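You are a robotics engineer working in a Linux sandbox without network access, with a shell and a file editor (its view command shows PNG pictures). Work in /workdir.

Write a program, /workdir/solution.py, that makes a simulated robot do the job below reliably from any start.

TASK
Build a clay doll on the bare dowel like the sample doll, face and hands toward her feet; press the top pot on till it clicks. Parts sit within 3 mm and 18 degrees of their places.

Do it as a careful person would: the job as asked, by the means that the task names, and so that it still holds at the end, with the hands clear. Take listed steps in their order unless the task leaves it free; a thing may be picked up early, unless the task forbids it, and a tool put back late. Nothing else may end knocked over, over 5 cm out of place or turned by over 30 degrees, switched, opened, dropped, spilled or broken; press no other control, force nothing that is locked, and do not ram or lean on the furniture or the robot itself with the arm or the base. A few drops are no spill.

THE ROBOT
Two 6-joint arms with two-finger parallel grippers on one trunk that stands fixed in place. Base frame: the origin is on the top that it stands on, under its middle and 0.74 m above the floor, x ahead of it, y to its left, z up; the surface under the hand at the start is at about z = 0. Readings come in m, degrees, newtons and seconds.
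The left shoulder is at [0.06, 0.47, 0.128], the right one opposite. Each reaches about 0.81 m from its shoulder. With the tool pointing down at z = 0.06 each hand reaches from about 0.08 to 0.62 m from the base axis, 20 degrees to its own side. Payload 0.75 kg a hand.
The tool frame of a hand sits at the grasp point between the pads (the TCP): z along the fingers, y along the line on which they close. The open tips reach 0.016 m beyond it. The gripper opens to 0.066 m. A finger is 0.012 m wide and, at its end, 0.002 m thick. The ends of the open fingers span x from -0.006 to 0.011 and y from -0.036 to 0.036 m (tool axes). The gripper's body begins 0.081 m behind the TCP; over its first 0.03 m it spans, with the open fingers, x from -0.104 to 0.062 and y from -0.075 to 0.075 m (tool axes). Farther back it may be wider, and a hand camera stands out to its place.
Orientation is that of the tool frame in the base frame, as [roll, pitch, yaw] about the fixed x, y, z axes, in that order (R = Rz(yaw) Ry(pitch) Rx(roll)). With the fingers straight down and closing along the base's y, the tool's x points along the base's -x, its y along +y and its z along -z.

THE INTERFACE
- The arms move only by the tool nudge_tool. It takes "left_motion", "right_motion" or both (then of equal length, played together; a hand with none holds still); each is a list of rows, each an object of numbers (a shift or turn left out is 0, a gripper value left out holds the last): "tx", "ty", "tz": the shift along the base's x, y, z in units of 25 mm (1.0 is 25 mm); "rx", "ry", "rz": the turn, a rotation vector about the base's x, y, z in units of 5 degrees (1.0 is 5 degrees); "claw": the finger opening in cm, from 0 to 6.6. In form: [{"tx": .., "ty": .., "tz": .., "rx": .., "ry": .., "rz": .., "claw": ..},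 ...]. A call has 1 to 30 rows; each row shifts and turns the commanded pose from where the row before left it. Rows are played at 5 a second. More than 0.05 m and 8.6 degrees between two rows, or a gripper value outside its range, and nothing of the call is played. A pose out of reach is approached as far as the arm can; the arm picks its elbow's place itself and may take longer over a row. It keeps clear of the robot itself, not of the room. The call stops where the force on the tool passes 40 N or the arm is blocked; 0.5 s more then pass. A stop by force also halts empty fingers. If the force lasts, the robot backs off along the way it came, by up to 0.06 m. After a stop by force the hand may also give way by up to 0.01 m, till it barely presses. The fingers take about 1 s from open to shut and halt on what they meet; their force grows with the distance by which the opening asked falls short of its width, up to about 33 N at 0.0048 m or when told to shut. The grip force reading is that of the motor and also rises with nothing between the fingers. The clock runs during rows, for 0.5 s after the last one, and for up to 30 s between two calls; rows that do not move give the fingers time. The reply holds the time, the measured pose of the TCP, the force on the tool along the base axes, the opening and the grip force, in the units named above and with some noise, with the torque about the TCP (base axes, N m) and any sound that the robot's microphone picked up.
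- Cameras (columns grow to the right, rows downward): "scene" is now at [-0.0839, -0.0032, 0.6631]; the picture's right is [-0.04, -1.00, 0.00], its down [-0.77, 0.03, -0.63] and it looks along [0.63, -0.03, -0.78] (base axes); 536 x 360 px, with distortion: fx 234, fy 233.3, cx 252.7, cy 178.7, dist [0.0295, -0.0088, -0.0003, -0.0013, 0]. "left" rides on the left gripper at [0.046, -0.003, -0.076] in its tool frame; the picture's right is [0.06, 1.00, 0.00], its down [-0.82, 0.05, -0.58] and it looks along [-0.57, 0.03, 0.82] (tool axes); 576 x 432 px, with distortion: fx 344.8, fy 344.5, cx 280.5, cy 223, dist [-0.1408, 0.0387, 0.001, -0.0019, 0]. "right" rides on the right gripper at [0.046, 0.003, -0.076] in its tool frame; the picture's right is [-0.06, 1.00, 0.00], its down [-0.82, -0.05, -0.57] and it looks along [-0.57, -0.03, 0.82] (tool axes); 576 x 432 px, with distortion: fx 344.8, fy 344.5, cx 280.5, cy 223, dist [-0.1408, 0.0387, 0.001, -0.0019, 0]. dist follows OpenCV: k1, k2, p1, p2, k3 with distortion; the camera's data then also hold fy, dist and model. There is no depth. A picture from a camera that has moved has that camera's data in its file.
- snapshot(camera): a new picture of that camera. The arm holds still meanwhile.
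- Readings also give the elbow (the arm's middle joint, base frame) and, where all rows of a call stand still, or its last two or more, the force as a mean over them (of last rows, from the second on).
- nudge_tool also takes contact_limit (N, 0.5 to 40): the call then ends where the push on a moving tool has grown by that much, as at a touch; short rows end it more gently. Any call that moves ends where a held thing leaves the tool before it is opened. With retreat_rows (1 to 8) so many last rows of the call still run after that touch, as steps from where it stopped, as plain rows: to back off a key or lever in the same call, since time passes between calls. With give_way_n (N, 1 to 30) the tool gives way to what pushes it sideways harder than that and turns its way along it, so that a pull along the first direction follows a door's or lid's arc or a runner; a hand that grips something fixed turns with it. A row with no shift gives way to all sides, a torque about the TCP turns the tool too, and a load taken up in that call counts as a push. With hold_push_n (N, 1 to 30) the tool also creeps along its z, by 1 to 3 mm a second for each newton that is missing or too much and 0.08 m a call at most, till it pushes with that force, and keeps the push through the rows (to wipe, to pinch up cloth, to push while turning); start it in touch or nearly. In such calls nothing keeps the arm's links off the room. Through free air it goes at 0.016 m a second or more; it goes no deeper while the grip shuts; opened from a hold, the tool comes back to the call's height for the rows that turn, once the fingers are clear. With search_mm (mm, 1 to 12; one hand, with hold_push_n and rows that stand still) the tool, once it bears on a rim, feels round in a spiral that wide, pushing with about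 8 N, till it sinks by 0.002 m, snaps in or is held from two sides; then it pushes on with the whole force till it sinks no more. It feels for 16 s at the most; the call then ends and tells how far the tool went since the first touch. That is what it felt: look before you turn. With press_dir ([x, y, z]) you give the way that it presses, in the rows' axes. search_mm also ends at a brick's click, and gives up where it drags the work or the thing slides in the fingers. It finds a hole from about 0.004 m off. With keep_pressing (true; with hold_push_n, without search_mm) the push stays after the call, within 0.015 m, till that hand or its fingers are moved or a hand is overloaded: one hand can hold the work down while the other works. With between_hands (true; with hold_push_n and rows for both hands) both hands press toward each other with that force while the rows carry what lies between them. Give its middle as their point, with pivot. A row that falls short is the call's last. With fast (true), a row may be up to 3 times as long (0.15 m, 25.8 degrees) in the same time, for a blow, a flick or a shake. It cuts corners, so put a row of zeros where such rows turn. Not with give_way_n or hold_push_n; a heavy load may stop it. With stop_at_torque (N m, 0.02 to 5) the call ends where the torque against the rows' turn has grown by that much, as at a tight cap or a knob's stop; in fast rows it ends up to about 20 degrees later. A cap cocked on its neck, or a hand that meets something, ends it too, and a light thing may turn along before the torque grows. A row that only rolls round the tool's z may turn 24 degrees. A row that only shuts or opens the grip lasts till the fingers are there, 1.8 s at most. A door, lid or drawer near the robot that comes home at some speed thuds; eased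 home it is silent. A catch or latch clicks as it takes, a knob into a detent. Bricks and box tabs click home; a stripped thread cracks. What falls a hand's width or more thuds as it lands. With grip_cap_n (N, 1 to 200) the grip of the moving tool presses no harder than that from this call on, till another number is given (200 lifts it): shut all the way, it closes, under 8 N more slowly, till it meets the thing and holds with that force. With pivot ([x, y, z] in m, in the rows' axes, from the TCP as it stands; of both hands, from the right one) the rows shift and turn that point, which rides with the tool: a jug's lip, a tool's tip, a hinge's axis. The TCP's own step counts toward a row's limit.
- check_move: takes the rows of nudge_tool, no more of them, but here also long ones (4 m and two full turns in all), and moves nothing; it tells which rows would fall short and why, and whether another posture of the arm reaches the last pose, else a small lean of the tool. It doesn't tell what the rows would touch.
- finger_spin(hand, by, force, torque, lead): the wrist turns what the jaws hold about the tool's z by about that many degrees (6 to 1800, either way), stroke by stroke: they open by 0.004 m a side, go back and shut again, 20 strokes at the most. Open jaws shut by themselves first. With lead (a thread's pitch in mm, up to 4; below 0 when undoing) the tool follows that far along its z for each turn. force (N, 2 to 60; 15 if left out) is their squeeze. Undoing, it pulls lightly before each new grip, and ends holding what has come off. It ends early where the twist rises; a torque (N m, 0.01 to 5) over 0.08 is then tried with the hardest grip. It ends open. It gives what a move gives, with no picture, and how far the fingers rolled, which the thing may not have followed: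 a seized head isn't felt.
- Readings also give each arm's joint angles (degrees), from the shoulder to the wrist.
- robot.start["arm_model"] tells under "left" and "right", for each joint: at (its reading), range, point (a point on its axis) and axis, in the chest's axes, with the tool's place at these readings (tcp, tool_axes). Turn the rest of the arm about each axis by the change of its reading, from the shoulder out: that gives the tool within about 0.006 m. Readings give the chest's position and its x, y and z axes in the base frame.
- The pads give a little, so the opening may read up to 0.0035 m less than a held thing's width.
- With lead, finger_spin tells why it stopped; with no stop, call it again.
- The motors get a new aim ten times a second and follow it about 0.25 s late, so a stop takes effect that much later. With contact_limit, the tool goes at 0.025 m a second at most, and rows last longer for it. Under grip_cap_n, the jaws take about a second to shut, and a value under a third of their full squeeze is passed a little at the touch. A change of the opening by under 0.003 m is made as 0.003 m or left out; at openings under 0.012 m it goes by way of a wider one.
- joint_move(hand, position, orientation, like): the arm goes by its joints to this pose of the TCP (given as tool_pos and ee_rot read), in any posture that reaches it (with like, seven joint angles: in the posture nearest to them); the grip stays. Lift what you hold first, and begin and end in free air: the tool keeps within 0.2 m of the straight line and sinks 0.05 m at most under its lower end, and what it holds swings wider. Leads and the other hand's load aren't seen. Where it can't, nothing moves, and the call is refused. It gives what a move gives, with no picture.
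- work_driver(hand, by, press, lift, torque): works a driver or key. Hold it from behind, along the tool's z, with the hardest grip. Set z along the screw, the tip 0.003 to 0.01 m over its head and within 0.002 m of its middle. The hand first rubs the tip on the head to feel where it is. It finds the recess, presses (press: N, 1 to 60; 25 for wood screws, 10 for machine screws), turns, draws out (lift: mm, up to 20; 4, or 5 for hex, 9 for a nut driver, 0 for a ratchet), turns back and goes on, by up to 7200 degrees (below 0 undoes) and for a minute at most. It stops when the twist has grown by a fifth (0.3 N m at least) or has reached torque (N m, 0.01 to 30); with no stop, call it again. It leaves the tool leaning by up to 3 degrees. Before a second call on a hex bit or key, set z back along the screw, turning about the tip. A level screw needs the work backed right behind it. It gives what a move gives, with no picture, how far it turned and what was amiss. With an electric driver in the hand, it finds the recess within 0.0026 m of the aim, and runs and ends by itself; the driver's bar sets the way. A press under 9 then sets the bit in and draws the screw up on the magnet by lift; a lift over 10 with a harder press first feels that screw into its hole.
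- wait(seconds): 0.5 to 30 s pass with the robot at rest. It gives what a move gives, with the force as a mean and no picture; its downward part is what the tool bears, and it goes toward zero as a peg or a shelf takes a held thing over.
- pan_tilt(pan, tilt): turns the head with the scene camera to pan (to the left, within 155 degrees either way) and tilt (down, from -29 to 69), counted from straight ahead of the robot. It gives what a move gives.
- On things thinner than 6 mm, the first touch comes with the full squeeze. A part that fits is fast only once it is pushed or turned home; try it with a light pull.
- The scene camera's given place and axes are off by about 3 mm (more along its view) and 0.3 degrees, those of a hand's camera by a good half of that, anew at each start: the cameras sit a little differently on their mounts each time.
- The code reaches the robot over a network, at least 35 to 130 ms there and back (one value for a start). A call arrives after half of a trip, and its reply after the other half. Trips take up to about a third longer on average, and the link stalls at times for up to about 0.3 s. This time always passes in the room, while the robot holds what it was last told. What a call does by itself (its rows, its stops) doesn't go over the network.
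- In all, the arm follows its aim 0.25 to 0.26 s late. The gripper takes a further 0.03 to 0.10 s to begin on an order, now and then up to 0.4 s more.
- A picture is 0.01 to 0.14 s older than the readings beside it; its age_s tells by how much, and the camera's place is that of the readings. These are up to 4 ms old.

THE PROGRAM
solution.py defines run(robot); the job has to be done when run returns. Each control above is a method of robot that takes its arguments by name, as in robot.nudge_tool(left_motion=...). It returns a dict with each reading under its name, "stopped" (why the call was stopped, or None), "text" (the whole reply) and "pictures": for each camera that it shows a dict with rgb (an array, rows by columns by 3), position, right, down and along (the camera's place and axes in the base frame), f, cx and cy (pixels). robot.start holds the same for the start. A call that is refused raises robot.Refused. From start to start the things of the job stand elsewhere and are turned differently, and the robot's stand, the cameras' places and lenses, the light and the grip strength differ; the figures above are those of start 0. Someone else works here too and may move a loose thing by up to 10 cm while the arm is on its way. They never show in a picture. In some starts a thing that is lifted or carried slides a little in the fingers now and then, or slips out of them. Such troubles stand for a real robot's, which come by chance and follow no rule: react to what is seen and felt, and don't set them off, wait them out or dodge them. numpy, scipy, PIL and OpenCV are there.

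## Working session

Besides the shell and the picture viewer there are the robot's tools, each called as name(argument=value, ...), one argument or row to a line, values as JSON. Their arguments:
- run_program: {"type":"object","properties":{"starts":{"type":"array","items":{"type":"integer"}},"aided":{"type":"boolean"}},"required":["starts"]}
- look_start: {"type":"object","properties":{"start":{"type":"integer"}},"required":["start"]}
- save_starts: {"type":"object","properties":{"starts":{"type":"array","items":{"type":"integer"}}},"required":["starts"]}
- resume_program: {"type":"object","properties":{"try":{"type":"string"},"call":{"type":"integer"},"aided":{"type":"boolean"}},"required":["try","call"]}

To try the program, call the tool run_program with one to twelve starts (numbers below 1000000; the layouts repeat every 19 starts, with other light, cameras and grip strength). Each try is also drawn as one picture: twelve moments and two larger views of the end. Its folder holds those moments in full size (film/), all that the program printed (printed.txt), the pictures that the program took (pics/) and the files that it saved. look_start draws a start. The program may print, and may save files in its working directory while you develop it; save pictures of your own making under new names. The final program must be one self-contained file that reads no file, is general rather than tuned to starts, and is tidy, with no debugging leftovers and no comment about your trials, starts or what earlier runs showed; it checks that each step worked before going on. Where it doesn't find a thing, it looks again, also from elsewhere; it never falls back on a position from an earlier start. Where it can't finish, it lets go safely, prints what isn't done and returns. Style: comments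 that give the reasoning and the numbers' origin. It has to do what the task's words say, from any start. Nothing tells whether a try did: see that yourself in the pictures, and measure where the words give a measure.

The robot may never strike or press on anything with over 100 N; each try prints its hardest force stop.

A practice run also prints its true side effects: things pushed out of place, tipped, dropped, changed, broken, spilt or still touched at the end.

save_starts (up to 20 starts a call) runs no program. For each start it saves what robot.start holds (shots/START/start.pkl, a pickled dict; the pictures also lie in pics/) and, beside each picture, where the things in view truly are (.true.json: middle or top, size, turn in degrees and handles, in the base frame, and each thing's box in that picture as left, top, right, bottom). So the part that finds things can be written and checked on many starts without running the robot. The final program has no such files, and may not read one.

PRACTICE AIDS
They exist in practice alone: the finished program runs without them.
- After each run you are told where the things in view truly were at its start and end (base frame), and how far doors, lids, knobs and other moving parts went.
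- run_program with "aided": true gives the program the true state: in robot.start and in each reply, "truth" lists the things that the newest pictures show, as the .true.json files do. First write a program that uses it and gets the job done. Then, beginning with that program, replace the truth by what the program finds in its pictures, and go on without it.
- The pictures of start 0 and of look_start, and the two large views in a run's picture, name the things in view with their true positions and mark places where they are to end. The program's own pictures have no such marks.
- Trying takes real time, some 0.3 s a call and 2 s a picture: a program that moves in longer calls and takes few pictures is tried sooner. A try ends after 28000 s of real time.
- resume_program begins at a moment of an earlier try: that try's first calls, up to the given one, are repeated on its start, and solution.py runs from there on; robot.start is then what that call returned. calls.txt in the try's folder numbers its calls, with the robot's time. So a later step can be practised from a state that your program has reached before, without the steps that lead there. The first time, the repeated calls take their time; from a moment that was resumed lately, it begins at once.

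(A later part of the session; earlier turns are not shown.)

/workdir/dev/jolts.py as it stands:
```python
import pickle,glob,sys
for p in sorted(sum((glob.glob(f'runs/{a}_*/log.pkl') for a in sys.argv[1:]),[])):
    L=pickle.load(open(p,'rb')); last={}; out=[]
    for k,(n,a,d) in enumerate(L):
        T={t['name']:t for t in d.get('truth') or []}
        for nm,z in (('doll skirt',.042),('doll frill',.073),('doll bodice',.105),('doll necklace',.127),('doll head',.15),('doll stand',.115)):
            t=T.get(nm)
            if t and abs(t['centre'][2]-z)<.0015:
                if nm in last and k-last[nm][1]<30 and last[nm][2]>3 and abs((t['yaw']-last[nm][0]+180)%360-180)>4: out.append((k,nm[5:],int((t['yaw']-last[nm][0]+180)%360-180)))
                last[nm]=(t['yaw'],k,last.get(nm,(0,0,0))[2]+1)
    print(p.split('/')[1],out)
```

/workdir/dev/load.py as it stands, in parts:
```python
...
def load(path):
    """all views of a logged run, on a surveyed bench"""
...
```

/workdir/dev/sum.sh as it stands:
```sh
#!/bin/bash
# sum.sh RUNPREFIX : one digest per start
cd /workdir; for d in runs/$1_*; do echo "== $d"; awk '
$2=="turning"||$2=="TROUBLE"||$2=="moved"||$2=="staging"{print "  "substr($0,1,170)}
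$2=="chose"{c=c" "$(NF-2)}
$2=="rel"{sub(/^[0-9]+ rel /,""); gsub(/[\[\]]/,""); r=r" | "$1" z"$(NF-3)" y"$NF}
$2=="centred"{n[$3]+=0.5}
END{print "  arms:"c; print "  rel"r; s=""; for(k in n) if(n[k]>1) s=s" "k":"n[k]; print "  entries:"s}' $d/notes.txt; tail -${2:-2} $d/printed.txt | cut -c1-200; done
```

run_program(
  starts=[0,1,2,4,5,6,7,12],
  aided=true,
)

```text
start 0: the program ran to its end; ended at 974 s after 633 calls; force stops 0; side effects: none; picture: runs/026_start0/film.png
truly, at the start (base frame, m): doll skirt middle [0.274, -0.205, 0.025], turned -47.0 degrees; doll frill middle [0.297, 0.135, 0.023], turned 88.0 degrees; doll bodice middle [0.517, 0.035, 0.018], turned -155.0 degrees; doll necklace middle [0.425, -0.07, 0.014], turned 90.0 degrees; doll head middle [0.515, -0.067, 0.018], turned 49.0 degrees; pot pad middle [0.4, 0.136, 0.014], turned 106.0 degrees; large water pot middle [0.315, -0.06, 0.025], turned 28.0 degrees; small water pot middle [0.526, -0.17, 0.013], turned 158.0 degrees; doll stand middle [0.335, 0.03, 0.115], turned 90.0 degrees; sample doll middle [0.337, 0.265, 0.122], turned 90.0 degrees; narrow project board middle [0.375, 0.03, 0.005], turned 90.0 degrees
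truly, at the end (base frame, m): doll skirt middle [0.338, 0.029, 0.042], turned -168.0 degrees; doll frill middle [0.337, 0.03, 0.073], turned 170.0 degrees; doll bodice middle [0.344, 0.03, 0.105], turned 95.0 degrees; doll head middle [0.331, 0.029, 0.15], turned 95.0 degrees; pot pad middle [0.337, 0.029, 0.172], turned 52.0 degrees; large water pot middle [0.338, 0.03, 0.193], turned -11.0 degrees; small water pot middle [0.338, 0.03, 0.222], turned -81.0 degrees; sample doll middle [0.338, 0.265, 0.122], turned 90.0 degrees
Trying again, since the fingers missed the pad.
Trying again, since no free way for the left arm.
The doll is built, and the top pot has clicked.
calls 634 cpu 80

start 1: the program ran to its end; ended at 729 s after 395 calls; force stops 0; side effects: none; picture: runs/026_start1/film.png
truly, at the start (base frame, m): doll skirt middle [0.397, -0.115, 0.022], turned 69.0 degrees; doll frill middle [0.357, 0.232, 0.023], turned 121.0 degrees; doll bodice middle [0.365, -0.199, 0.027], turned 116.0 degrees; doll necklace middle [0.155, 0.007, 0.005], turned -85.0 degrees; doll head middle [0.262, 0.128, 0.027], turned 33.0 degrees; pot pad middle [0.405, 0.042, 0.005], turned -69.0 degrees; large water pot middle [0.343, 0.008, 0.025], turned -77.0 degrees; small water pot middle [0.086, -0.277, 0.013], turned -113.0 degrees; sample doll middle [0.237, 0.265, 0.122], turned 90.0 degrees; doll stand middle [0.235, 0.03, 0.115], turned 90.0 degrees; narrow project board middle [0.275, 0.03, 0.005], turned 90.0 degrees
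truly, at the end (base frame, m): doll skirt middle [0.237, 0.029, 0.042], turned 106.0 degrees; doll frill middle [0.236, 0.028, 0.073], turned -109.0 degrees; doll bodice middle [0.243, 0.028, 0.105], turned 92.0 degrees; doll necklace middle [0.236, 0.029, 0.128], turned -38.0 degrees; doll head middle [0.263, 0.128, 0.027], turned 33.0 degrees; pot pad middle [0.405, 0.042, 0.005], turned -69.0 degrees; large water pot middle [0.343, 0.008, 0.025], turned -77.0 degrees; small water pot middle [0.086, -0.277, 0.013], turned -113.0 degrees; sample doll middle [0.238, 0.265, 0.122], turned 90.0 degrees
Trying again, since the dowel is not where it was.
Trying again, since no way to grip the head.
Trying again, since no way to grip the head.
Trying again, since no way to grip the head.
Trying again, since no way to grip the head.
Trying again, since no way to grip the head.
Trying again, since no way to grip the head.
Trying again, since no way to grip the head.
Trying again, since no way to grip the head.
Trying again, since no way to grip the head.
Stopped, since no way to grip the head. Not in place: head, pad, large pot, small pot.
calls 396 cpu 71

start 2: the program ran to its end; ended at 781 s after 512 calls; force stops 0; side effects: none; picture: runs/026_start2/film.png
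truly, at the start (base frame, m): doll skirt middle [0.132, -0.267, 0.017], turned -162.0 degrees; doll frill middle [0.102, 0.063, 0.014], turned 169.0 degrees; doll bodice middle [0.401, -0.351, 0.018], turned -42.0 degrees; doll necklace middle [0.349, -0.025, 0.014], turned 78.0 degrees; doll head middle [0.115, -0.026, 0.018], turned -1.0 degrees; pot pad middle [0.355, -0.199, 0.014], turned 176.0 degrees; large water pot middle [0.23, -0.17, 0.025], turned 90.0 degrees; small water pot middle [0.123, -0.143, 0.013], turned 33.0 degrees; sample doll middle [0.237, 0.165, 0.122], turned 90.0 degrees; doll stand middle [0.235, -0.07, 0.115], turned 90.0 degrees; narrow project board middle [0.275, -0.07, 0.005], turned 90.0 degrees
truly, at the end (base frame, m): doll skirt middle [0.236, -0.064, 0.042], turned -130.0 degrees; doll frill middle [0.235, -0.064, 0.073], turned 38.0 degrees; doll bodice middle [0.241, -0.063, 0.105], turned 95.0 degrees; doll head middle [0.229, -0.064, 0.15], turned 94.0 degrees; large water pot middle [0.235, -0.064, 0.193], turned 152.0 degrees; small water pot middle [0.235, -0.064, 0.222], turned 123.0 degrees; sample doll middle [0.237, 0.166, 0.122], turned 90.0 degrees
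The doll is built, and the top pot has clicked.
calls 513 cpu 63

start 4: the program ran to its end; ended at 835 s after 590 calls; force stops 0; side effects: none; picture: runs/026_start4/film.png
truly, at the start (base frame, m): doll skirt middle [0.259, -0.165, 0.022], turned 62.0 degrees; doll frill middle [0.527, -0.116, 0.014], turned 168.0 degrees; doll bodice middle [0.407, -0.151, 0.027], turned 32.0 degrees; doll necklace middle [0.292, -0.073, 0.014], turned 135.0 degrees; doll head middle [0.228, 0.062, 0.018], turned 130.0 degrees; pot pad middle [0.525, -0.187, 0.005], turned -138.0 degrees; large water pot middle [0.361, -0.063, 0.025], turned -93.0 degrees; small water pot middle [0.165, -0.152, 0.013], turned 104.0 degrees; doll stand middle [0.335, 0.03, 0.115], turned 90.0 degrees; narrow project board middle [0.375, 0.03, 0.005], turned 90.0 degrees; sample doll middle [0.338, 0.265, 0.122], turned 90.0 degrees
truly, at the end (base frame, m): doll skirt middle [0.342, 0.03, 0.042], turned -69.0 degrees; doll frill middle [0.342, 0.031, 0.073], turned 87.0 degrees; doll bodice middle [0.348, 0.03, 0.105], turned 90.0 degrees; doll necklace middle [0.342, 0.03, 0.127], turned -132.0 degrees; doll head middle [0.335, 0.03, 0.15], turned 90.0 degrees; pot pad middle [0.342, 0.03, 0.172], turned -56.0 degrees; large water pot middle [0.342, 0.031, 0.193], turned -113.0 degrees; small water pot middle [0.342, 0.031, 0.222], turned -66.0 degrees; sample doll middle [0.338, 0.265, 0.122], turned 90.0 degrees
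Trying again, since the dowel is not where it was.
The doll is built, and the top pot has clicked.
calls 591 cpu 65

start 5: the program ran to its end; ended at 913 s after 602 calls; force stops 0; side effects: none; picture: runs/026_start5/film.png
truly, at the start (base frame, m): doll skirt middle [0.327, 0.08, 0.025], turned -169.0 degrees; doll frill middle [0.042, 0.123, 0.014], turned -150.0 degrees; doll bodice middle [0.285, -0.251, 0.027], turned -145.0 degrees; doll necklace middle [0.275, -0.07, 0.014], turned 90.0 degrees; doll head middle [0.305, 0.187, 0.027], turned 51.0 degrees; pot pad middle [0.37, -0.009, 0.005], turned -117.0 degrees; large water pot middle [0.18, -0.07, 0.025], turned 90.0 degrees; small water pot middle [0.212, -0.132, 0.022], turned -7.0 degrees; sample doll middle [0.188, 0.265, 0.122], turned 90.0 degrees; narrow project board middle [0.225, 0.03, 0.005], turned 90.0 degrees; doll stand middle [0.185, 0.03, 0.115], turned 90.0 degrees
truly, at the end (base frame, m): doll skirt middle [0.185, 0.038, 0.042], turned -42.0 degrees; doll frill middle [0.186, 0.037, 0.073], turned -179.0 degrees; doll bodice middle [0.192, 0.037, 0.105], turned 91.0 degrees; doll necklace middle [0.186, 0.037, 0.127], turned -8.0 degrees; doll head middle [0.179, 0.038, 0.15], turned 88.0 degrees; pot pad middle [0.185, 0.038, 0.172], turned -143.0 degrees; large water pot middle [0.186, 0.038, 0.193], turned 64.0 degrees; small water pot middle [0.185, 0.038, 0.222], turned -57.0 degrees; sample doll middle [0.188, 0.266, 0.122], turned 90.0 degrees
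Trying again, since no free way for the right arm.
The doll is built, and the top pot has clicked.
calls 603 cpu 77

start 6: the program ran to its end; ended at 39 s after 20 calls; force stops 0; side effects: none; picture: runs/026_start6/film.png
truly, at the start (base frame, m): doll skirt middle [0.242, -0.253, 0.017], turned 13.0 degrees; doll frill middle [0.46, 0.204, 0.023], turned -123.0 degrees; doll bodice middle [0.499, -0.206, 0.02], turned -54.0 degrees; doll necklace middle [0.427, 0.0, 0.014], turned -74.0 degrees; doll head middle [0.5, -0.095, 0.018], turned -15.0 degrees; pot pad middle [0.521, -0.01, 0.005], turned 102.0 degrees; large water pot middle [0.351, -0.074, 0.025], turned -53.0 degrees; small water pot middle [0.346, -0.218, 0.022], turned -2.0 degrees; doll stand middle [0.335, 0.03, 0.115], turned 90.0 degrees; narrow project board middle [0.375, 0.03, 0.005], turned 90.0 degrees; sample doll middle [0.338, 0.265, 0.122], turned 90.0 degrees
truly, at the end (base frame, m): doll skirt middle [0.242, -0.253, 0.017], turned 13.0 degrees; doll frill middle [0.46, 0.204, 0.023], turned -123.0 degrees; doll bodice middle [0.499, -0.206, 0.02], turned -54.0 degrees; doll necklace middle [0.427, 0.0, 0.014], turned -74.0 degrees; doll head middle [0.5, -0.095, 0.018], turned -15.0 degrees; pot pad middle [0.521, -0.01, 0.005], turned 102.0 degrees; large water pot middle [0.351, -0.074, 0.025], turned -53.0 degrees; small water pot middle [0.346, -0.218, 0.022], turned -2.0 degrees; doll stand middle [0.335, 0.03, 0.115], turned 90.0 degrees; narrow project board middle [0.375, 0.03, 0.005], turned 90.0 degrees; sample doll middle [0.338, 0.265, 0.122], turned 90.0 degrees
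Trying again, since a straight move is out of reach.
Trying again, since no free way for the left arm.
Trying again, since no free way for the left arm.
Trying again, since no free way for the left arm.
Trying again, since no free way for the left arm.
Trying again, since no free way for the left arm.
Trying again, since no free way for the left arm.
Trying again, since no free way for the left arm.
Trying again, since no free way for the left arm.
Stopped, since no free way for the left arm. Not in place: skirt, frill, bodice, necklace, head, pad, large pot, small pot.
calls 21 cpu 16

start 7: the program ran to its end; ended at 813 s after 546 calls; force stops 0; side effects: none; picture: runs/026_start7/film.png
truly, at the start (base frame, m): doll skirt middle [0.386, -0.142, 0.023], turned 89.0 degrees; doll frill middle [0.119, 0.025, 0.014], turned 52.0 degrees; doll bodice middle [0.314, -0.238, 0.027], turned 131.0 degrees; doll necklace middle [0.34, -0.041, 0.014], turned -161.0 degrees; doll head middle [0.407, 0.112, 0.018], turned -69.0 degrees; pot pad middle [0.116, -0.124, 0.005], turned 6.0 degrees; large water pot middle [0.23, -0.07, 0.025], turned 90.0 degrees; small water pot middle [0.248, -0.14, 0.022], turned 5.0 degrees; doll stand middle [0.235, 0.03, 0.115], turned 90.0 degrees; narrow project board middle [0.275, 0.03, 0.005], turned 90.0 degrees; sample doll middle [0.238, 0.265, 0.122], turned 90.0 degrees
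truly, at the end (base frame, m): doll skirt middle [0.24, 0.031, 0.042], turned 140.0 degrees; doll frill middle [0.239, 0.031, 0.073], turned 56.0 degrees; doll bodice middle [0.245, 0.031, 0.105], turned 91.0 degrees; doll necklace middle [0.239, 0.032, 0.127], turned -173.0 degrees; doll head middle [0.232, 0.032, 0.15], turned 90.0 degrees; large water pot middle [0.239, 0.031, 0.193], turned -8.0 degrees; small water pot middle [0.239, 0.031, 0.222], turned -96.0 degrees; sample doll middle [0.238, 0.265, 0.122], turned 90.0 degrees
Trying again, since a straight move is out of reach.
Trying again, since the large pot is no longer where it was.
The doll is built, and the top pot has clicked.
calls 547 cpu 63

start 12: the program ran to its end; ended at 34 s after 31 calls; force stops 0; side effects: none; picture: runs/026_start12/film.png
truly, at the start (base frame, m): doll skirt middle [0.372, -0.257, 0.017], turned -21.0 degrees; doll frill middle [0.201, 0.066, 0.023], turned 65.0 degrees; doll bodice middle [0.145, -0.266, 0.027], turned -113.0 degrees; doll necklace middle [0.106, -0.059, 0.005], turned 113.0 degrees; doll head middle [0.306, -0.059, 0.027], turned 135.0 degrees; pot pad middle [0.246, -0.215, 0.014], turned -32.0 degrees; large water pot middle [0.164, -0.16, 0.025], turned 33.0 degrees; small water pot middle [0.131, -0.357, 0.022], turned -106.0 degrees; sample doll middle [0.188, 0.165, 0.122], turned 90.0 degrees
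truly, at the end (base frame, m): doll skirt middle [0.372, -0.257, 0.017], turned -21.0 degrees; doll frill middle [0.201, 0.066, 0.023], turned 65.0 degrees; doll bodice middle [0.145, -0.266, 0.027], turned -113.0 degrees; doll necklace middle [0.106, -0.059, 0.005], turned 113.0 degrees; doll head middle [0.306, -0.059, 0.027], turned 135.0 degrees; pot pad middle [0.246, -0.215, 0.014], turned -32.0 degrees; large water pot middle [0.164, -0.16, 0.025], turned 33.0 degrees; small water pot middle [0.131, -0.357, 0.022], turned -106.0 degrees; sample doll middle [0.188, 0.165, 0.122], turned 90.0 degrees
Trying again, since the right arm has no room to look round.
Trying again, since the right arm has no room to look round.
Trying again, since the right arm has no room to look round.
Trying again, since the right arm has no room to look round.
Trying again, since the right arm has no room to look round.
Trying again, since the right arm has no room to look round.
Trying again, since the right arm has no room to look round.
Trying again, since the right arm has no room to look round.
Trying again, since the right arm has no room to look round.
Stopped, since the right arm has no room to look round. Not in place: skirt, frill, bodice, necklace, head, pad, large pot, small pot.
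calls 32 cpu 4
```

```bash
cd /workdir && dev/sum.sh 026 0 | awk '{k=$0; sub(/^ +[0-9]+ /,"",k)} k!=p{print} {p=k}' | cut -c1-230; python3 dev/jolts.py 026; head -12 runs/026_start6/notes.txt | cut -c1-150; head -5 runs/026_start12/notes.txt | cut -c1-150
python3 - <<'E'
import pickle
for s in (6,7):
  L=pickle.load(open(f'runs/026_start{s}/log.pkl','rb'))
  for k in range(6):
    n,a,d=L[k]; print(s,k,n,list(a),d.get('left_tool_pos'),d.get('left_joint angles'),d.get('right_tool_pos'))
E
```

```text
== runs/026_start0
  177 staging bodice [313.0 -166.0 9.0]
  358 TROUBLE pad the fingers missed the pad
  384 TROUBLE pad no free way for the left arm
  arms: right right right right right right left left right right
  rel | skirt z1.1 y-13.7 | frill z1.0 y-2.8 | bodice z0.3 y1.7 | necklace z0.4 y2.8 | head z-0.5 y3.5 | pad z-0.0 y-5.7 | large z39.0 y3.4 | large z-0.2 y2.0 | small z2.8 y7.4 | small z1.9 y-0.7 | small z1.8 y5.0
  entries:
== runs/026_start1
  217 TROUBLE necklace the dowel is not where it was
  223 staging necklace [301.0 -145.0 9.0]
  303 TROUBLE head no way to grip the head
  arms: right left right right right
  rel | skirt z0.8 y0.2 | frill z0.4 y0.4 | bodice z-0.1 y0.3 | necklace z0.6 y-6.1
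  entries:
== runs/026_start12
  4 TROUBLE skirt the right arm has no room to look round
  arms:
  rel
  entries:
== runs/026_start2
  102 staging frill [277.0 -265.0 9.0]
  arms: right right right right right right right right right
  rel | skirt z1.3 y-7.4 | frill z1.5 y12.6 | bodice z-0.3 y2.1 | necklace z0.6 y-2.6 | head z-0.3 y1.6 | pad z0.1 y-6.5 | large z40.0 y-6.0 | large z-0.3 y-9.0 | small z0.8 y6.0
  entries:
== runs/026_start4
  152 TROUBLE bodice the dowel is not where it was
  157 staging bodice [322.0 -175.0 9.0]
  arms: right right right right right right right right right
  rel | skirt z1.3 y-4.0 | frill z0.7 y2.9 | bodice z-0.3 y0.9 | necklace z0.4 y-2.3 | head z-0.4 y-0.6 | pad z-0.1 y-8.2 | large z-0.0 y11.5 | large z0.1 y-24.0 | small z2.4 y-1.2 | small z1.0 y-8.6
  entries:
== runs/026_start5
  102 staging frill [352.0 -160.0 0.0]
  102 TROUBLE frill no free way for the right arm
  108 staging frill [352.0 -160.0 0.0]
  186 staging bodice [352.0 -160.0 0.0]
  arms: right right right right right right right right right right
  rel | skirt z1.4 y-3.1 | frill z1.3 y1.6 | bodice z-0.3 y3.9 | necklace z0.6 y-2.2 | head z-0.2 y0.1 | pad z0.2 y6.7 | large z41.2 y18.1 | large z-0.0 y11.4 | small z2.8 y-1.2 | small z0.8 y0.1
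  entries:
== runs/026_start6
  1 TROUBLE skirt a straight move is out of reach
  4 TROUBLE skirt no free way for the left arm
  arms:
  rel
  entries:
== runs/026_start7
  1 TROUBLE skirt a straight move is out of reach
  254 staging head [331.0 -211.0 9.0]
  377 TROUBLE large pot the large pot is no longer where it was
  382 moved large pot [231.8 -67.2 9.0] [319.0 -58.0 9.0] 0.79
  arms: right right right right right right right right right right
  rel | skirt z1.5 y-3.1 | frill z1.0 y-6.9 | bodice z0.1 y1.1 | necklace z0.4 y3.6 | head z-0.4 y0.8 | pad z-0.5 y5.9 | large z39.6 y-0.6 | large z-0.5 y8.0 | small z1.2 y6.4
  entries:
026_start0 []
026_start1 []
026_start12 []
026_start2 []
026_start4 []
026_start5 []
026_start6 []
026_start7 []
1 TROUBLE skirt a straight move is out of reach
4 stock  [-0.8 0.3 -0.2 0.0 0.0 -0.1]
4 TROUBLE skirt no free way for the left arm
6 TROUBLE skirt no free way for the left arm
8 TROUBLE skirt no free way for the left arm
10 TROUBLE skirt no free way for the left arm
12 TROUBLE skirt no free way for the left arm
14 TROUBLE skirt no free way for the left arm
16 TROUBLE skirt no free way for the left arm
18 TROUBLE skirt no free way for the left arm
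20 TROUBLE skirt no free way for the left arm
1 stock  [-0.5 0.0 -0.3 0.0 0.2 -0.2]
2 stock  [-0.7 -0.3 0.0 0.0 0.3 -0.1]
4 TROUBLE skirt the right arm has no room to look round
7 TROUBLE skirt the right arm has no room to look round
10 TROUBLE skirt the right arm has no room to look round
6 0 start [] [0.3487, 0.0594, 0.2591] [54.9, 39.8, 0.0, 22.6, 0.0, 118.2, 54.5] [0.3345, -0.2505, 0.2496]
6 1 nudge_tool ['right_motion'] [0.3484, 0.0598, 0.2593] [54.9, 40.0, 0.0, 22.3, 0.0, 118.5, 54.5] [0.3343, -0.2501, 0.2836]
6 2 nudge_tool ['right_motion'] [0.3484, 0.0598, 0.2594] [54.9, 40.0, 0.0, 22.3, 0.0, 118.5, 54.5] [0.3344, -0.25, 0.2838]
6 3 nudge_tool ['left_motion'] [0.3484, 0.0598, 0.2595] [54.9, 40.0, 0.0, 22.2, 0.0, 118.5, 54.5] [0.3346, -0.25, 0.2839]
6 4 nudge_tool ['right_motion'] [0.3485, 0.0597, 0.2596] [54.9, 40.1, 0.0, 22.2, 0.0, 118.5, 54.5] [0.2992, -0.4997, 0.2998]
6 5 nudge_tool ['right_motion'] [0.3486, 0.0599, 0.2594] [54.9, 40.1, 0.0, 22.1, 0.0, 118.5, 54.5] [0.299, -0.4997, 0.2995]
7 0 start [] [0.3493, 0.0468, 0.2242] [55.6, 38.7, 0.0, 32.1, 0.1, 110.6, 55.2] [0.3078, -0.1725, 0.2686]
7 1 nudge_tool ['right_motion'] [0.3495, 0.0461, 0.2219] [55.6, 38.6, 0.0, 32.7, 0.2, 110.0, 55.2] [0.3088, -0.1724, 0.2844]
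7 2 nudge_tool ['right_motion'] [0.3495, 0.0462, 0.2219] [55.6, 38.6, 0.0, 32.7, 0.2, 110.0, 55.2] [0.3088, -0.1723, 0.2846]
7 3 nudge_tool ['left_motion'] [0.3494, 0.0462, 0.2219] [55.6, 38.6, 0.0, 32.7, 0.2, 110.0, 55.2] [0.3089, -0.1722, 0.2847]
7 4 nudge_tool ['right_motion'] [0.3494, 0.0463, 0.2219] [55.6, 38.6, 0.0, 32.8, 0.2, 110.0, 55.2] [0.2997, -0.4998, 0.3007]
7 5 nudge_tool ['left_motion'] [0.2992, 0.4995, 0.299] [-9.7, -33.6, 0.0, 109.0, 3.3, 85.1, -9.5] [0.2989, -0.4997, 0.3001]
```

```bash
cd /workdir && ls runs/026_start12/pics | head -8; python3 - <<'E'
import cv2,numpy as np,glob
F=sorted(glob.glob('runs/026_start12/pics/*scene.png'))
a=[cv2.resize(cv2.imread(f),None,fx=1.5,fy=1.5) for f in F[:2]]
cv2.imwrite('/tmp/a.png',np.hstack(a))
E
```

```text
000_left.json
000_left.png
000_right.json
000_right.png
000_scene.json
000_scene.png
005_scene.json
005_scene.png
```

View /tmp/a.png

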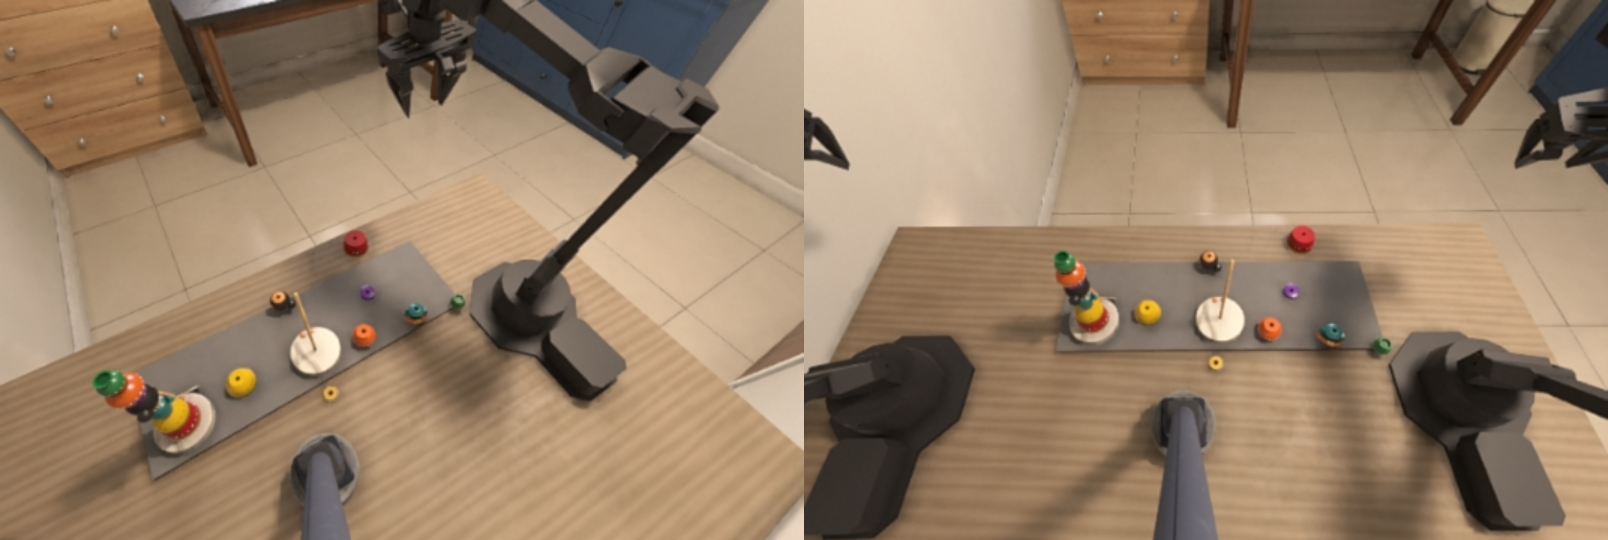

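```bash
cd /workdir; ls; wc -l src/*.py dev/*; cat src/a_geometry.py src/b_shapes.py
```

```text
__pycache__
dev
mont.py
pics
runs
shots
solution.py
src
src_bak4
start0
tab.py
   117 src/a_geometry.py
   146 src/b_shapes.py
   270 src/c_vision.py
   241 src/d_arm.py
   297 src/e_bench.py
   246 src/f_find.py
   162 src/g_plan.py
   222 src/h_build.py
   136 src/i_job.py
    12 src/z_run.py
    66 dev/ba.py
    34 dev/base0.py
    76 dev/base1.py
    61 dev/base2.py
    23 dev/boxcal.py
     5 dev/build.sh
    35 dev/cal0.py
    24 dev/colstat.py
    25 dev/colstat2.py
    21 dev/dry.py
    11 dev/ent.py
    16 dev/exp1.py
    24 dev/exp2.py
    31 dev/exp3.py
    18 dev/exp4.py
     9 dev/exp5.py
     7 dev/exp6.py
    39 dev/fiterr.py
    50 dev/fitfinger.py
    81 dev/fitshape.py
    21 dev/joints.py
    11 dev/jolts.py
    26 dev/kin0.py
    49 dev/lib.py
    11 dev/load.py
    15 dev/mont.py
     3 dev/n.sh
    12 dev/plot.py
     8 dev/restate.py
    10 dev/resume.sh
    46 dev/shapes_tpl.py
    10 dev/show.py
     7 dev/st.py
     5 dev/sub.py
     8 dev/sum.sh
     3 dev/t.py
    23 dev/t_detect.py
    27 dev/t_plan.py
    89 dev/tail.py
    68 dev/vis0.py
  2957 total
import re
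from contextlib import suppress
from copy import copy

import cv2
import numpy as np
from scipy.sparse.csgraph import dijkstra
from scipy.spatial.transform import Rotation

MM = 0.001
DEG = np.pi / 180


# ---------------------------------------------------------------------------------- geometry
# A pose is a 4 x 4 matrix.  Lengths are in metres and angles in radians unless marked.

def turn(axis, angle):
    """Pose(s) that turn about the x (0), y (1) or z (2) axis."""
    c, s = np.cos(angle), np.sin(angle)
    i, j = (axis + 1) % 3, (axis + 2) % 3
    T = np.zeros(np.shape(angle) + (4, 4))
    T[..., axis, axis] = T[..., 3, 3] = 1
    T[..., i, i], T[..., i, j], T[..., j, i], T[..., j, j] = c, -s, s, c
    return T


def spins(count):
    """So many poses, turned evenly about z."""
    return turn(2, np.arange(count) * 2 * np.pi / count)


def shift(x, y, z):
    T = np.eye(4)
    T[:3, 3] = x, y, z
    return T


def pose_of(position, axes):
    T = shift(*position)
    T[:3, :3] = axes
    return T


def apply(T, points):
    return points @ np.swapaxes(T[..., :3, :3], -1, -2) + T[..., None, :3, 3]


def moved(T, step):
    """T shifted by step[:3] and turned about its own origin by the rotation vector step[3:]."""
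    return pose_of(T[:3, 3] + step[:3], cv2.Rodrigues(np.array(step[3:], float))[0] @ T[:3, :3])


def step_to(A, B):
    """The step for which moved(A, step) is B."""
    return np.r_[B[:3, 3] - A[:3, 3], Rotation.from_matrix(B[:3, :3] @ A[:3, :3].T).as_rotvec()]


def raised(T, height):
    return shift(0, 0, height) @ T


def bearing(vector):
    return np.arctan2(vector[1], vector[0])


def tilt_of(T):
    return np.arccos(np.clip(T[2, 2], -1, 1))


def upright(T, height):
    """T stood up straight at the given height."""
    return shift(*T[:2, 3], height) @ turn(2, bearing(T[:, 0]))


def wrapped(angle):
    return (angle + np.pi) % (2 * np.pi) - np.pi


def pointing(heading, pitch):
    """Tool axes for fingers that point along `heading`, `pitch` below level, camera underneath."""
    return turn(2, heading) @ turn(1, np.pi / 2 + pitch)


inv = np.linalg.inv
norm = np.linalg.norm


# -------------------------------------------------------------------------------- kinematics
# Link lengths and joint ranges are those of robot.start["arm_model"], with the ranges drawn in
# by a few degrees.  Both arms are described with the same sense of turning.

SHOULDERS = {"right": shift(0.06, -0.47, 0.128), "left": shift(0.06, 0.47, 0.128)}
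UPPER_ARM, FOREARM, HAND = (0.0595, 0, 0.3), 0.3, 0.1997
JOINTS_LOW = np.array([-165, -95, 25, -165, 14, -165]) * DEG    # joint 5 stays off its singular zero
JOINTS_HIGH = np.array([165, 64, 170, 165, 118, 165]) * DEG


def links(side, q):
    """Poses of the elbow, the wrist and the tool for joint angles q (..., 6)."""
    q = np.moveaxis(q, -1, 0)
    elbow = SHOULDERS[side] @ turn(2, q[0]) @ turn(1, q[1]) @ shift(*UPPER_ARM)
    wrist = elbow @ turn(1, q[2]) @ shift(0, 0, FOREARM)
    tool = wrist @ turn(2, q[3]) @ turn(1, q[4]) @ turn(2, q[5]) @ shift(0, 0, HAND)
    return elbow, wrist, tool


def joints_for(side, T):
    """Joint angles (elbow up, joint 5 positive) for tool poses (..., 4, 4); NaN out of reach."""
    x, y, z = np.moveaxis(T[..., :3, 3] - HAND * T[..., :3, 2] - SHOULDERS[side][:3, 3], -1, 0)
    out, upper, kink = np.hypot(x, y), norm(UPPER_ARM), np.arctan2(UPPER_ARM[0], UPPER_ARM[2])
    cosine = (out ** 2 + z ** 2 - upper ** 2 - FOREARM ** 2) / (2 * upper * FOREARM)
    bend = np.arccos(np.where(np.abs(cosine) <= 1, cosine, np.nan))
    q1, q3 = np.arctan2(y, x), bend + kink
    q2 = np.arctan2(out, z) - np.arctan2(FOREARM * np.sin(bend), upper + FOREARM * np.cos(bend)) - kink
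    M = turn(1, -q2 - q3) @ turn(2, -q1) @ T
    return np.stack([q1, q2, q3, np.arctan2(M[..., 1, 2], M[..., 0, 2]),
                     np.arccos(np.clip(M[..., 2, 2], -1, 1)), np.arctan2(M[..., 2, 1], -M[..., 2, 0])], -1)


# ------------------------------------------------------------------------------------ shapes
# Every thing is a list of convex, evenly coloured pieces.  Its origin is the middle of its
# underside, z is the dowel's direction and x the way the doll faces.  The numbers are in mm:
# overall sizes as listed for the things, profiles fitted to close-ups of them.

class Piece:
    """A convex solid or, with `normals`, a patch of surface that shows from its outer side only."""

    def __init__(self, colour, points, normals=None):
        self.colour, self.points, self.normals = colour, np.array(points, float) * MM, normals
        self.centre = (self.points.min(0) + self.points.max(0)) / 2


def rings(profile, count=48):
    a = np.arange(count) * 2 * np.pi / count
    return np.vstack([np.c_[r * np.cos(a), r * np.sin(a), np.full(count, z)] for r, z in profile])


def lathe(colour, *profile):
    """A turned body through the given (radius, height) pairs."""
    return Piece(colour, rings(profile))


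def disc(colour, radius, z, facing=1):
    """A flat face, seen only from above (facing 1) or from below (-1)."""
    return Piece(colour, rings([(radius, z)]), np.array([0, 0, facing]))


def ball(colour, centre, radii):
    a = np.linspace(0, np.pi, 13)
    return Piece(colour, centre + rings(zip(np.sin(a), np.cos(a)), 24) * radii)


def rod(colour, start, end, radius):
    axis = np.subtract(end, start)
    axes = Rotation.align_vectors([axis], [[0, 0, 1]])[0]
    return Piece(colour, start + axes.apply(rings([(radius, 0), (radius, norm(axis))], 16)))


def mirrored(*pieces):
    return list(pieces) + [Piece(p.colour, p.points * [1, -1, 1] / MM) for p in pieces]


def ends(colour, bottom_radius, top_radius, height):
    """The flat top and underside of a part, each with the mouth of the bore."""
    return [disc(colour, top_radius, height), disc("black", 3.5, height + 0.05),
            disc(colour, bottom_radius, 0, -1), disc("black", 3.5, -0.05, -1)]


def bulge(radius, middle, half_height, bottom, top):
    """Profile of a spheroid between two heights."""
    return [(radius * np.sqrt(1 - ((z - middle) / half_height) ** 2), z) for z in np.linspace(bottom, top, 9)]


def face(profile):
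    """The painted face, 68 degrees to either side, drawn at the depth of the slice that it lies on."""
    points = np.array([(r * np.cos(a), r * np.sin(a), z) for r, z in profile for a in np.linspace(-68, 68, 29) * DEG])
    patch = Piece("tan", points, points - [0, 0, SKULL[1]])
    patch.centre = lathe("tan", *profile).centre
    return patch


SKULL = 19.7, 18.4, 20.4
SHOULDER, SLEEVE, ELBOW, WRIST = (0, 15.6, 28.5), (2.9, 19.1, 19.1), (9.2, 19.2, 12.1), (22.5, 2.8, 21.4)
SHAPES = {
    "skirt": [lathe("red", (28.6, 7.6), (28, 12), (26.6, 22), (23, 34)),
              lathe("gold", (28.6, 1.8), (28.6, 7.6)), lathe("red", (27, 0), (28.5, 1.8)), *ends("red", 27, 23, 34)],
    "frill": [lathe("yellow", (24.6, 6), (23.9, 11), (21.6, 18), (16.7, 24), (13.3, 28)),
              lathe("green", (24.6, 2.3), (24.6, 6)), lathe("yellow", (23.1, 0), (24.6, 2.3)),
              *ends("yellow", 23.1, 13.3, 28)],
    "bodice": [lathe("teal", (11.8, 0), (13.5, 10), (15, 22), (15, 31), (9.4, 36)),
               *mirrored(rod("teal", SHOULDER, SLEEVE, 4.7), rod("tan", SLEEVE, ELBOW, 3.6), ball("tan", ELBOW, 3.6),
                         rod("tan", ELBOW, WRIST, 3.6), rod("tan", WRIST, (22.5, 2.8, 28.4), 3.6)),
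               *ends("teal", 11.8, 9.4, 36)[1:]],
    "necklace": [lathe("gold", (11.4, 0), (12, 0.7), (12, 3.4)), lathe("white", (12, 3.4), (13.6, 4.5), (12, 5.6)),
                 lathe("gold", (12, 5.6), (12, 8.3), (11.4, 9)), *ends("gold", 11.4, 11.4, 9)],
    "head": [lathe("black", *bulge(*SKULL, 4.8, 25.3)), face(bulge(*SKULL, 4.8, 25.3)),
             lathe("black", *bulge(*SKULL, 25.3, 34.2)), lathe("tan", *bulge(*SKULL, 34.2, 36)),
             lathe("tan", *bulge(*SKULL, 0, 4.8)), ball("black", (-24.4, 0, 17.7), (7.7, 9.1, 9.2)),
             *ends("tan", 8.5, 10, 36)[1::2]],
    "pad": [lathe("purple", (14.2, 0), (14.9, 0.8), (14.9, 8.2), (14.2, 9)), *ends("purple", 14.2, 14.2, 9)],
    "large pot": [lathe("orange", *bulge(21.2, 13.4, 14.9, 0, 26.3)), lathe("orange", (11.5, 26.3), (13.8, 32)),
                  *ends("orange", 9.3, 13.8, 32)],
    "small pot": [lathe("green", *bulge(14.7, 10, 11.9, 0, 20.6)), lathe("green", (7.7, 20.6), (10.5, 25)),
                  disc("green", 10.5, 25), *ends("green", 8, 10.5, 25)[2:]],
}
ORDER = list(SHAPES)                                    # as on the sample, from the bottom up
FACING = ("bodice", "head")                             # the others are round
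HEIGHTS = dict(zip(ORDER, np.array([34, 28, 36, 9, 36, 9, 32, 25]) * MM))
BASE_HEIGHT, DOWEL_TOP = 16 * MM, 213 * MM              # above the underside of the stand
SEATS = dict(zip(ORDER, BASE_HEIGHT + np.cumsum([0] + list(HEIGHTS.values()))))
BOARD = np.array([190, 600, 9]) * MM

BASE = [lathe("white", (45, 0), (45, 16)), disc("white", 45, 16)]
FEET = mirrored(ball("tan", (36.4, 7.9, 18.4), (6.2, 5.8, 2.9)))


def doll(count, without=None):
    """The stand with the first `count` parts on it."""
    pieces = BASE + FEET
    for name in ORDER[:count]:
        for piece in SHAPES[name] if name != without else []:
            pieces.append(copy(piece))
            pieces[-1].points, pieces[-1].centre = (p + [0, 0, SEATS[name]] for p in (piece.points, piece.centre))
    return [piece for piece in pieces if piece.colour != "black" or piece.normals is None]


def dowel(count):
    """What shows of the dowel above the first `count` parts."""
    return [Piece("wood", rings([(3, z) for z in np.linspace(SEATS[name] / MM, 210, 12)] + [(1.3, 213)], 24))
            for name in ORDER[count:count + 1]]


SHAPES["stand"], SHAPES["sample"] = doll(0) + dowel(0), doll(len(ORDER))
SHAPES["board"] = [Piece("grey", [(x, y, 9) for x in np.linspace(-95, 95, 11) for y in np.linspace(-300, 300, 31)])]

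# One finger in the tool frame, its pad at y = 0: the outline that the hand's own camera sees.
FINGER = np.array([(8.8, 0, 15.2), (-1.5, 0, 15.2), (8.8, 0.4, 15.2), (-1.5, 0.4, 15.2),
                   (21, 6.8, -55), (-26.6, 6.8, -55), (22.6, 31, -55), (-15.4, 31, -55)])


def fingers(opening):
    return mirrored(Piece("black", FINGER + [0, opening / 2 / MM, 0]))


class Thing:
    """A shape at a pose.  `give` says how far (x, y, z, and about x, y, z) a fit may move it from `home`."""

    def __init__(self, name, pose, give=None, pieces=None):
        self.name, self.pieces = name, pieces or SHAPES[name]
        self.pose = self.home = pose
        self.give = give

    @property
    def centre(self):
        return self.pose[:3, 3] + self.pose[:3, 2] * HEIGHTS.get(self.name, 0) / 2


def leeway(sideways, up, tilt, yaw):
    """Standard deviations of a pose, from mm and degrees."""
    return np.array([sideways * MM, sideways * MM, up * MM, tilt * DEG, tilt * DEG, yaw * DEG])


STANDING, LOOSE = leeway(20, 0.2, 0.2, 30), leeway(10, 10, 15, 30)
```

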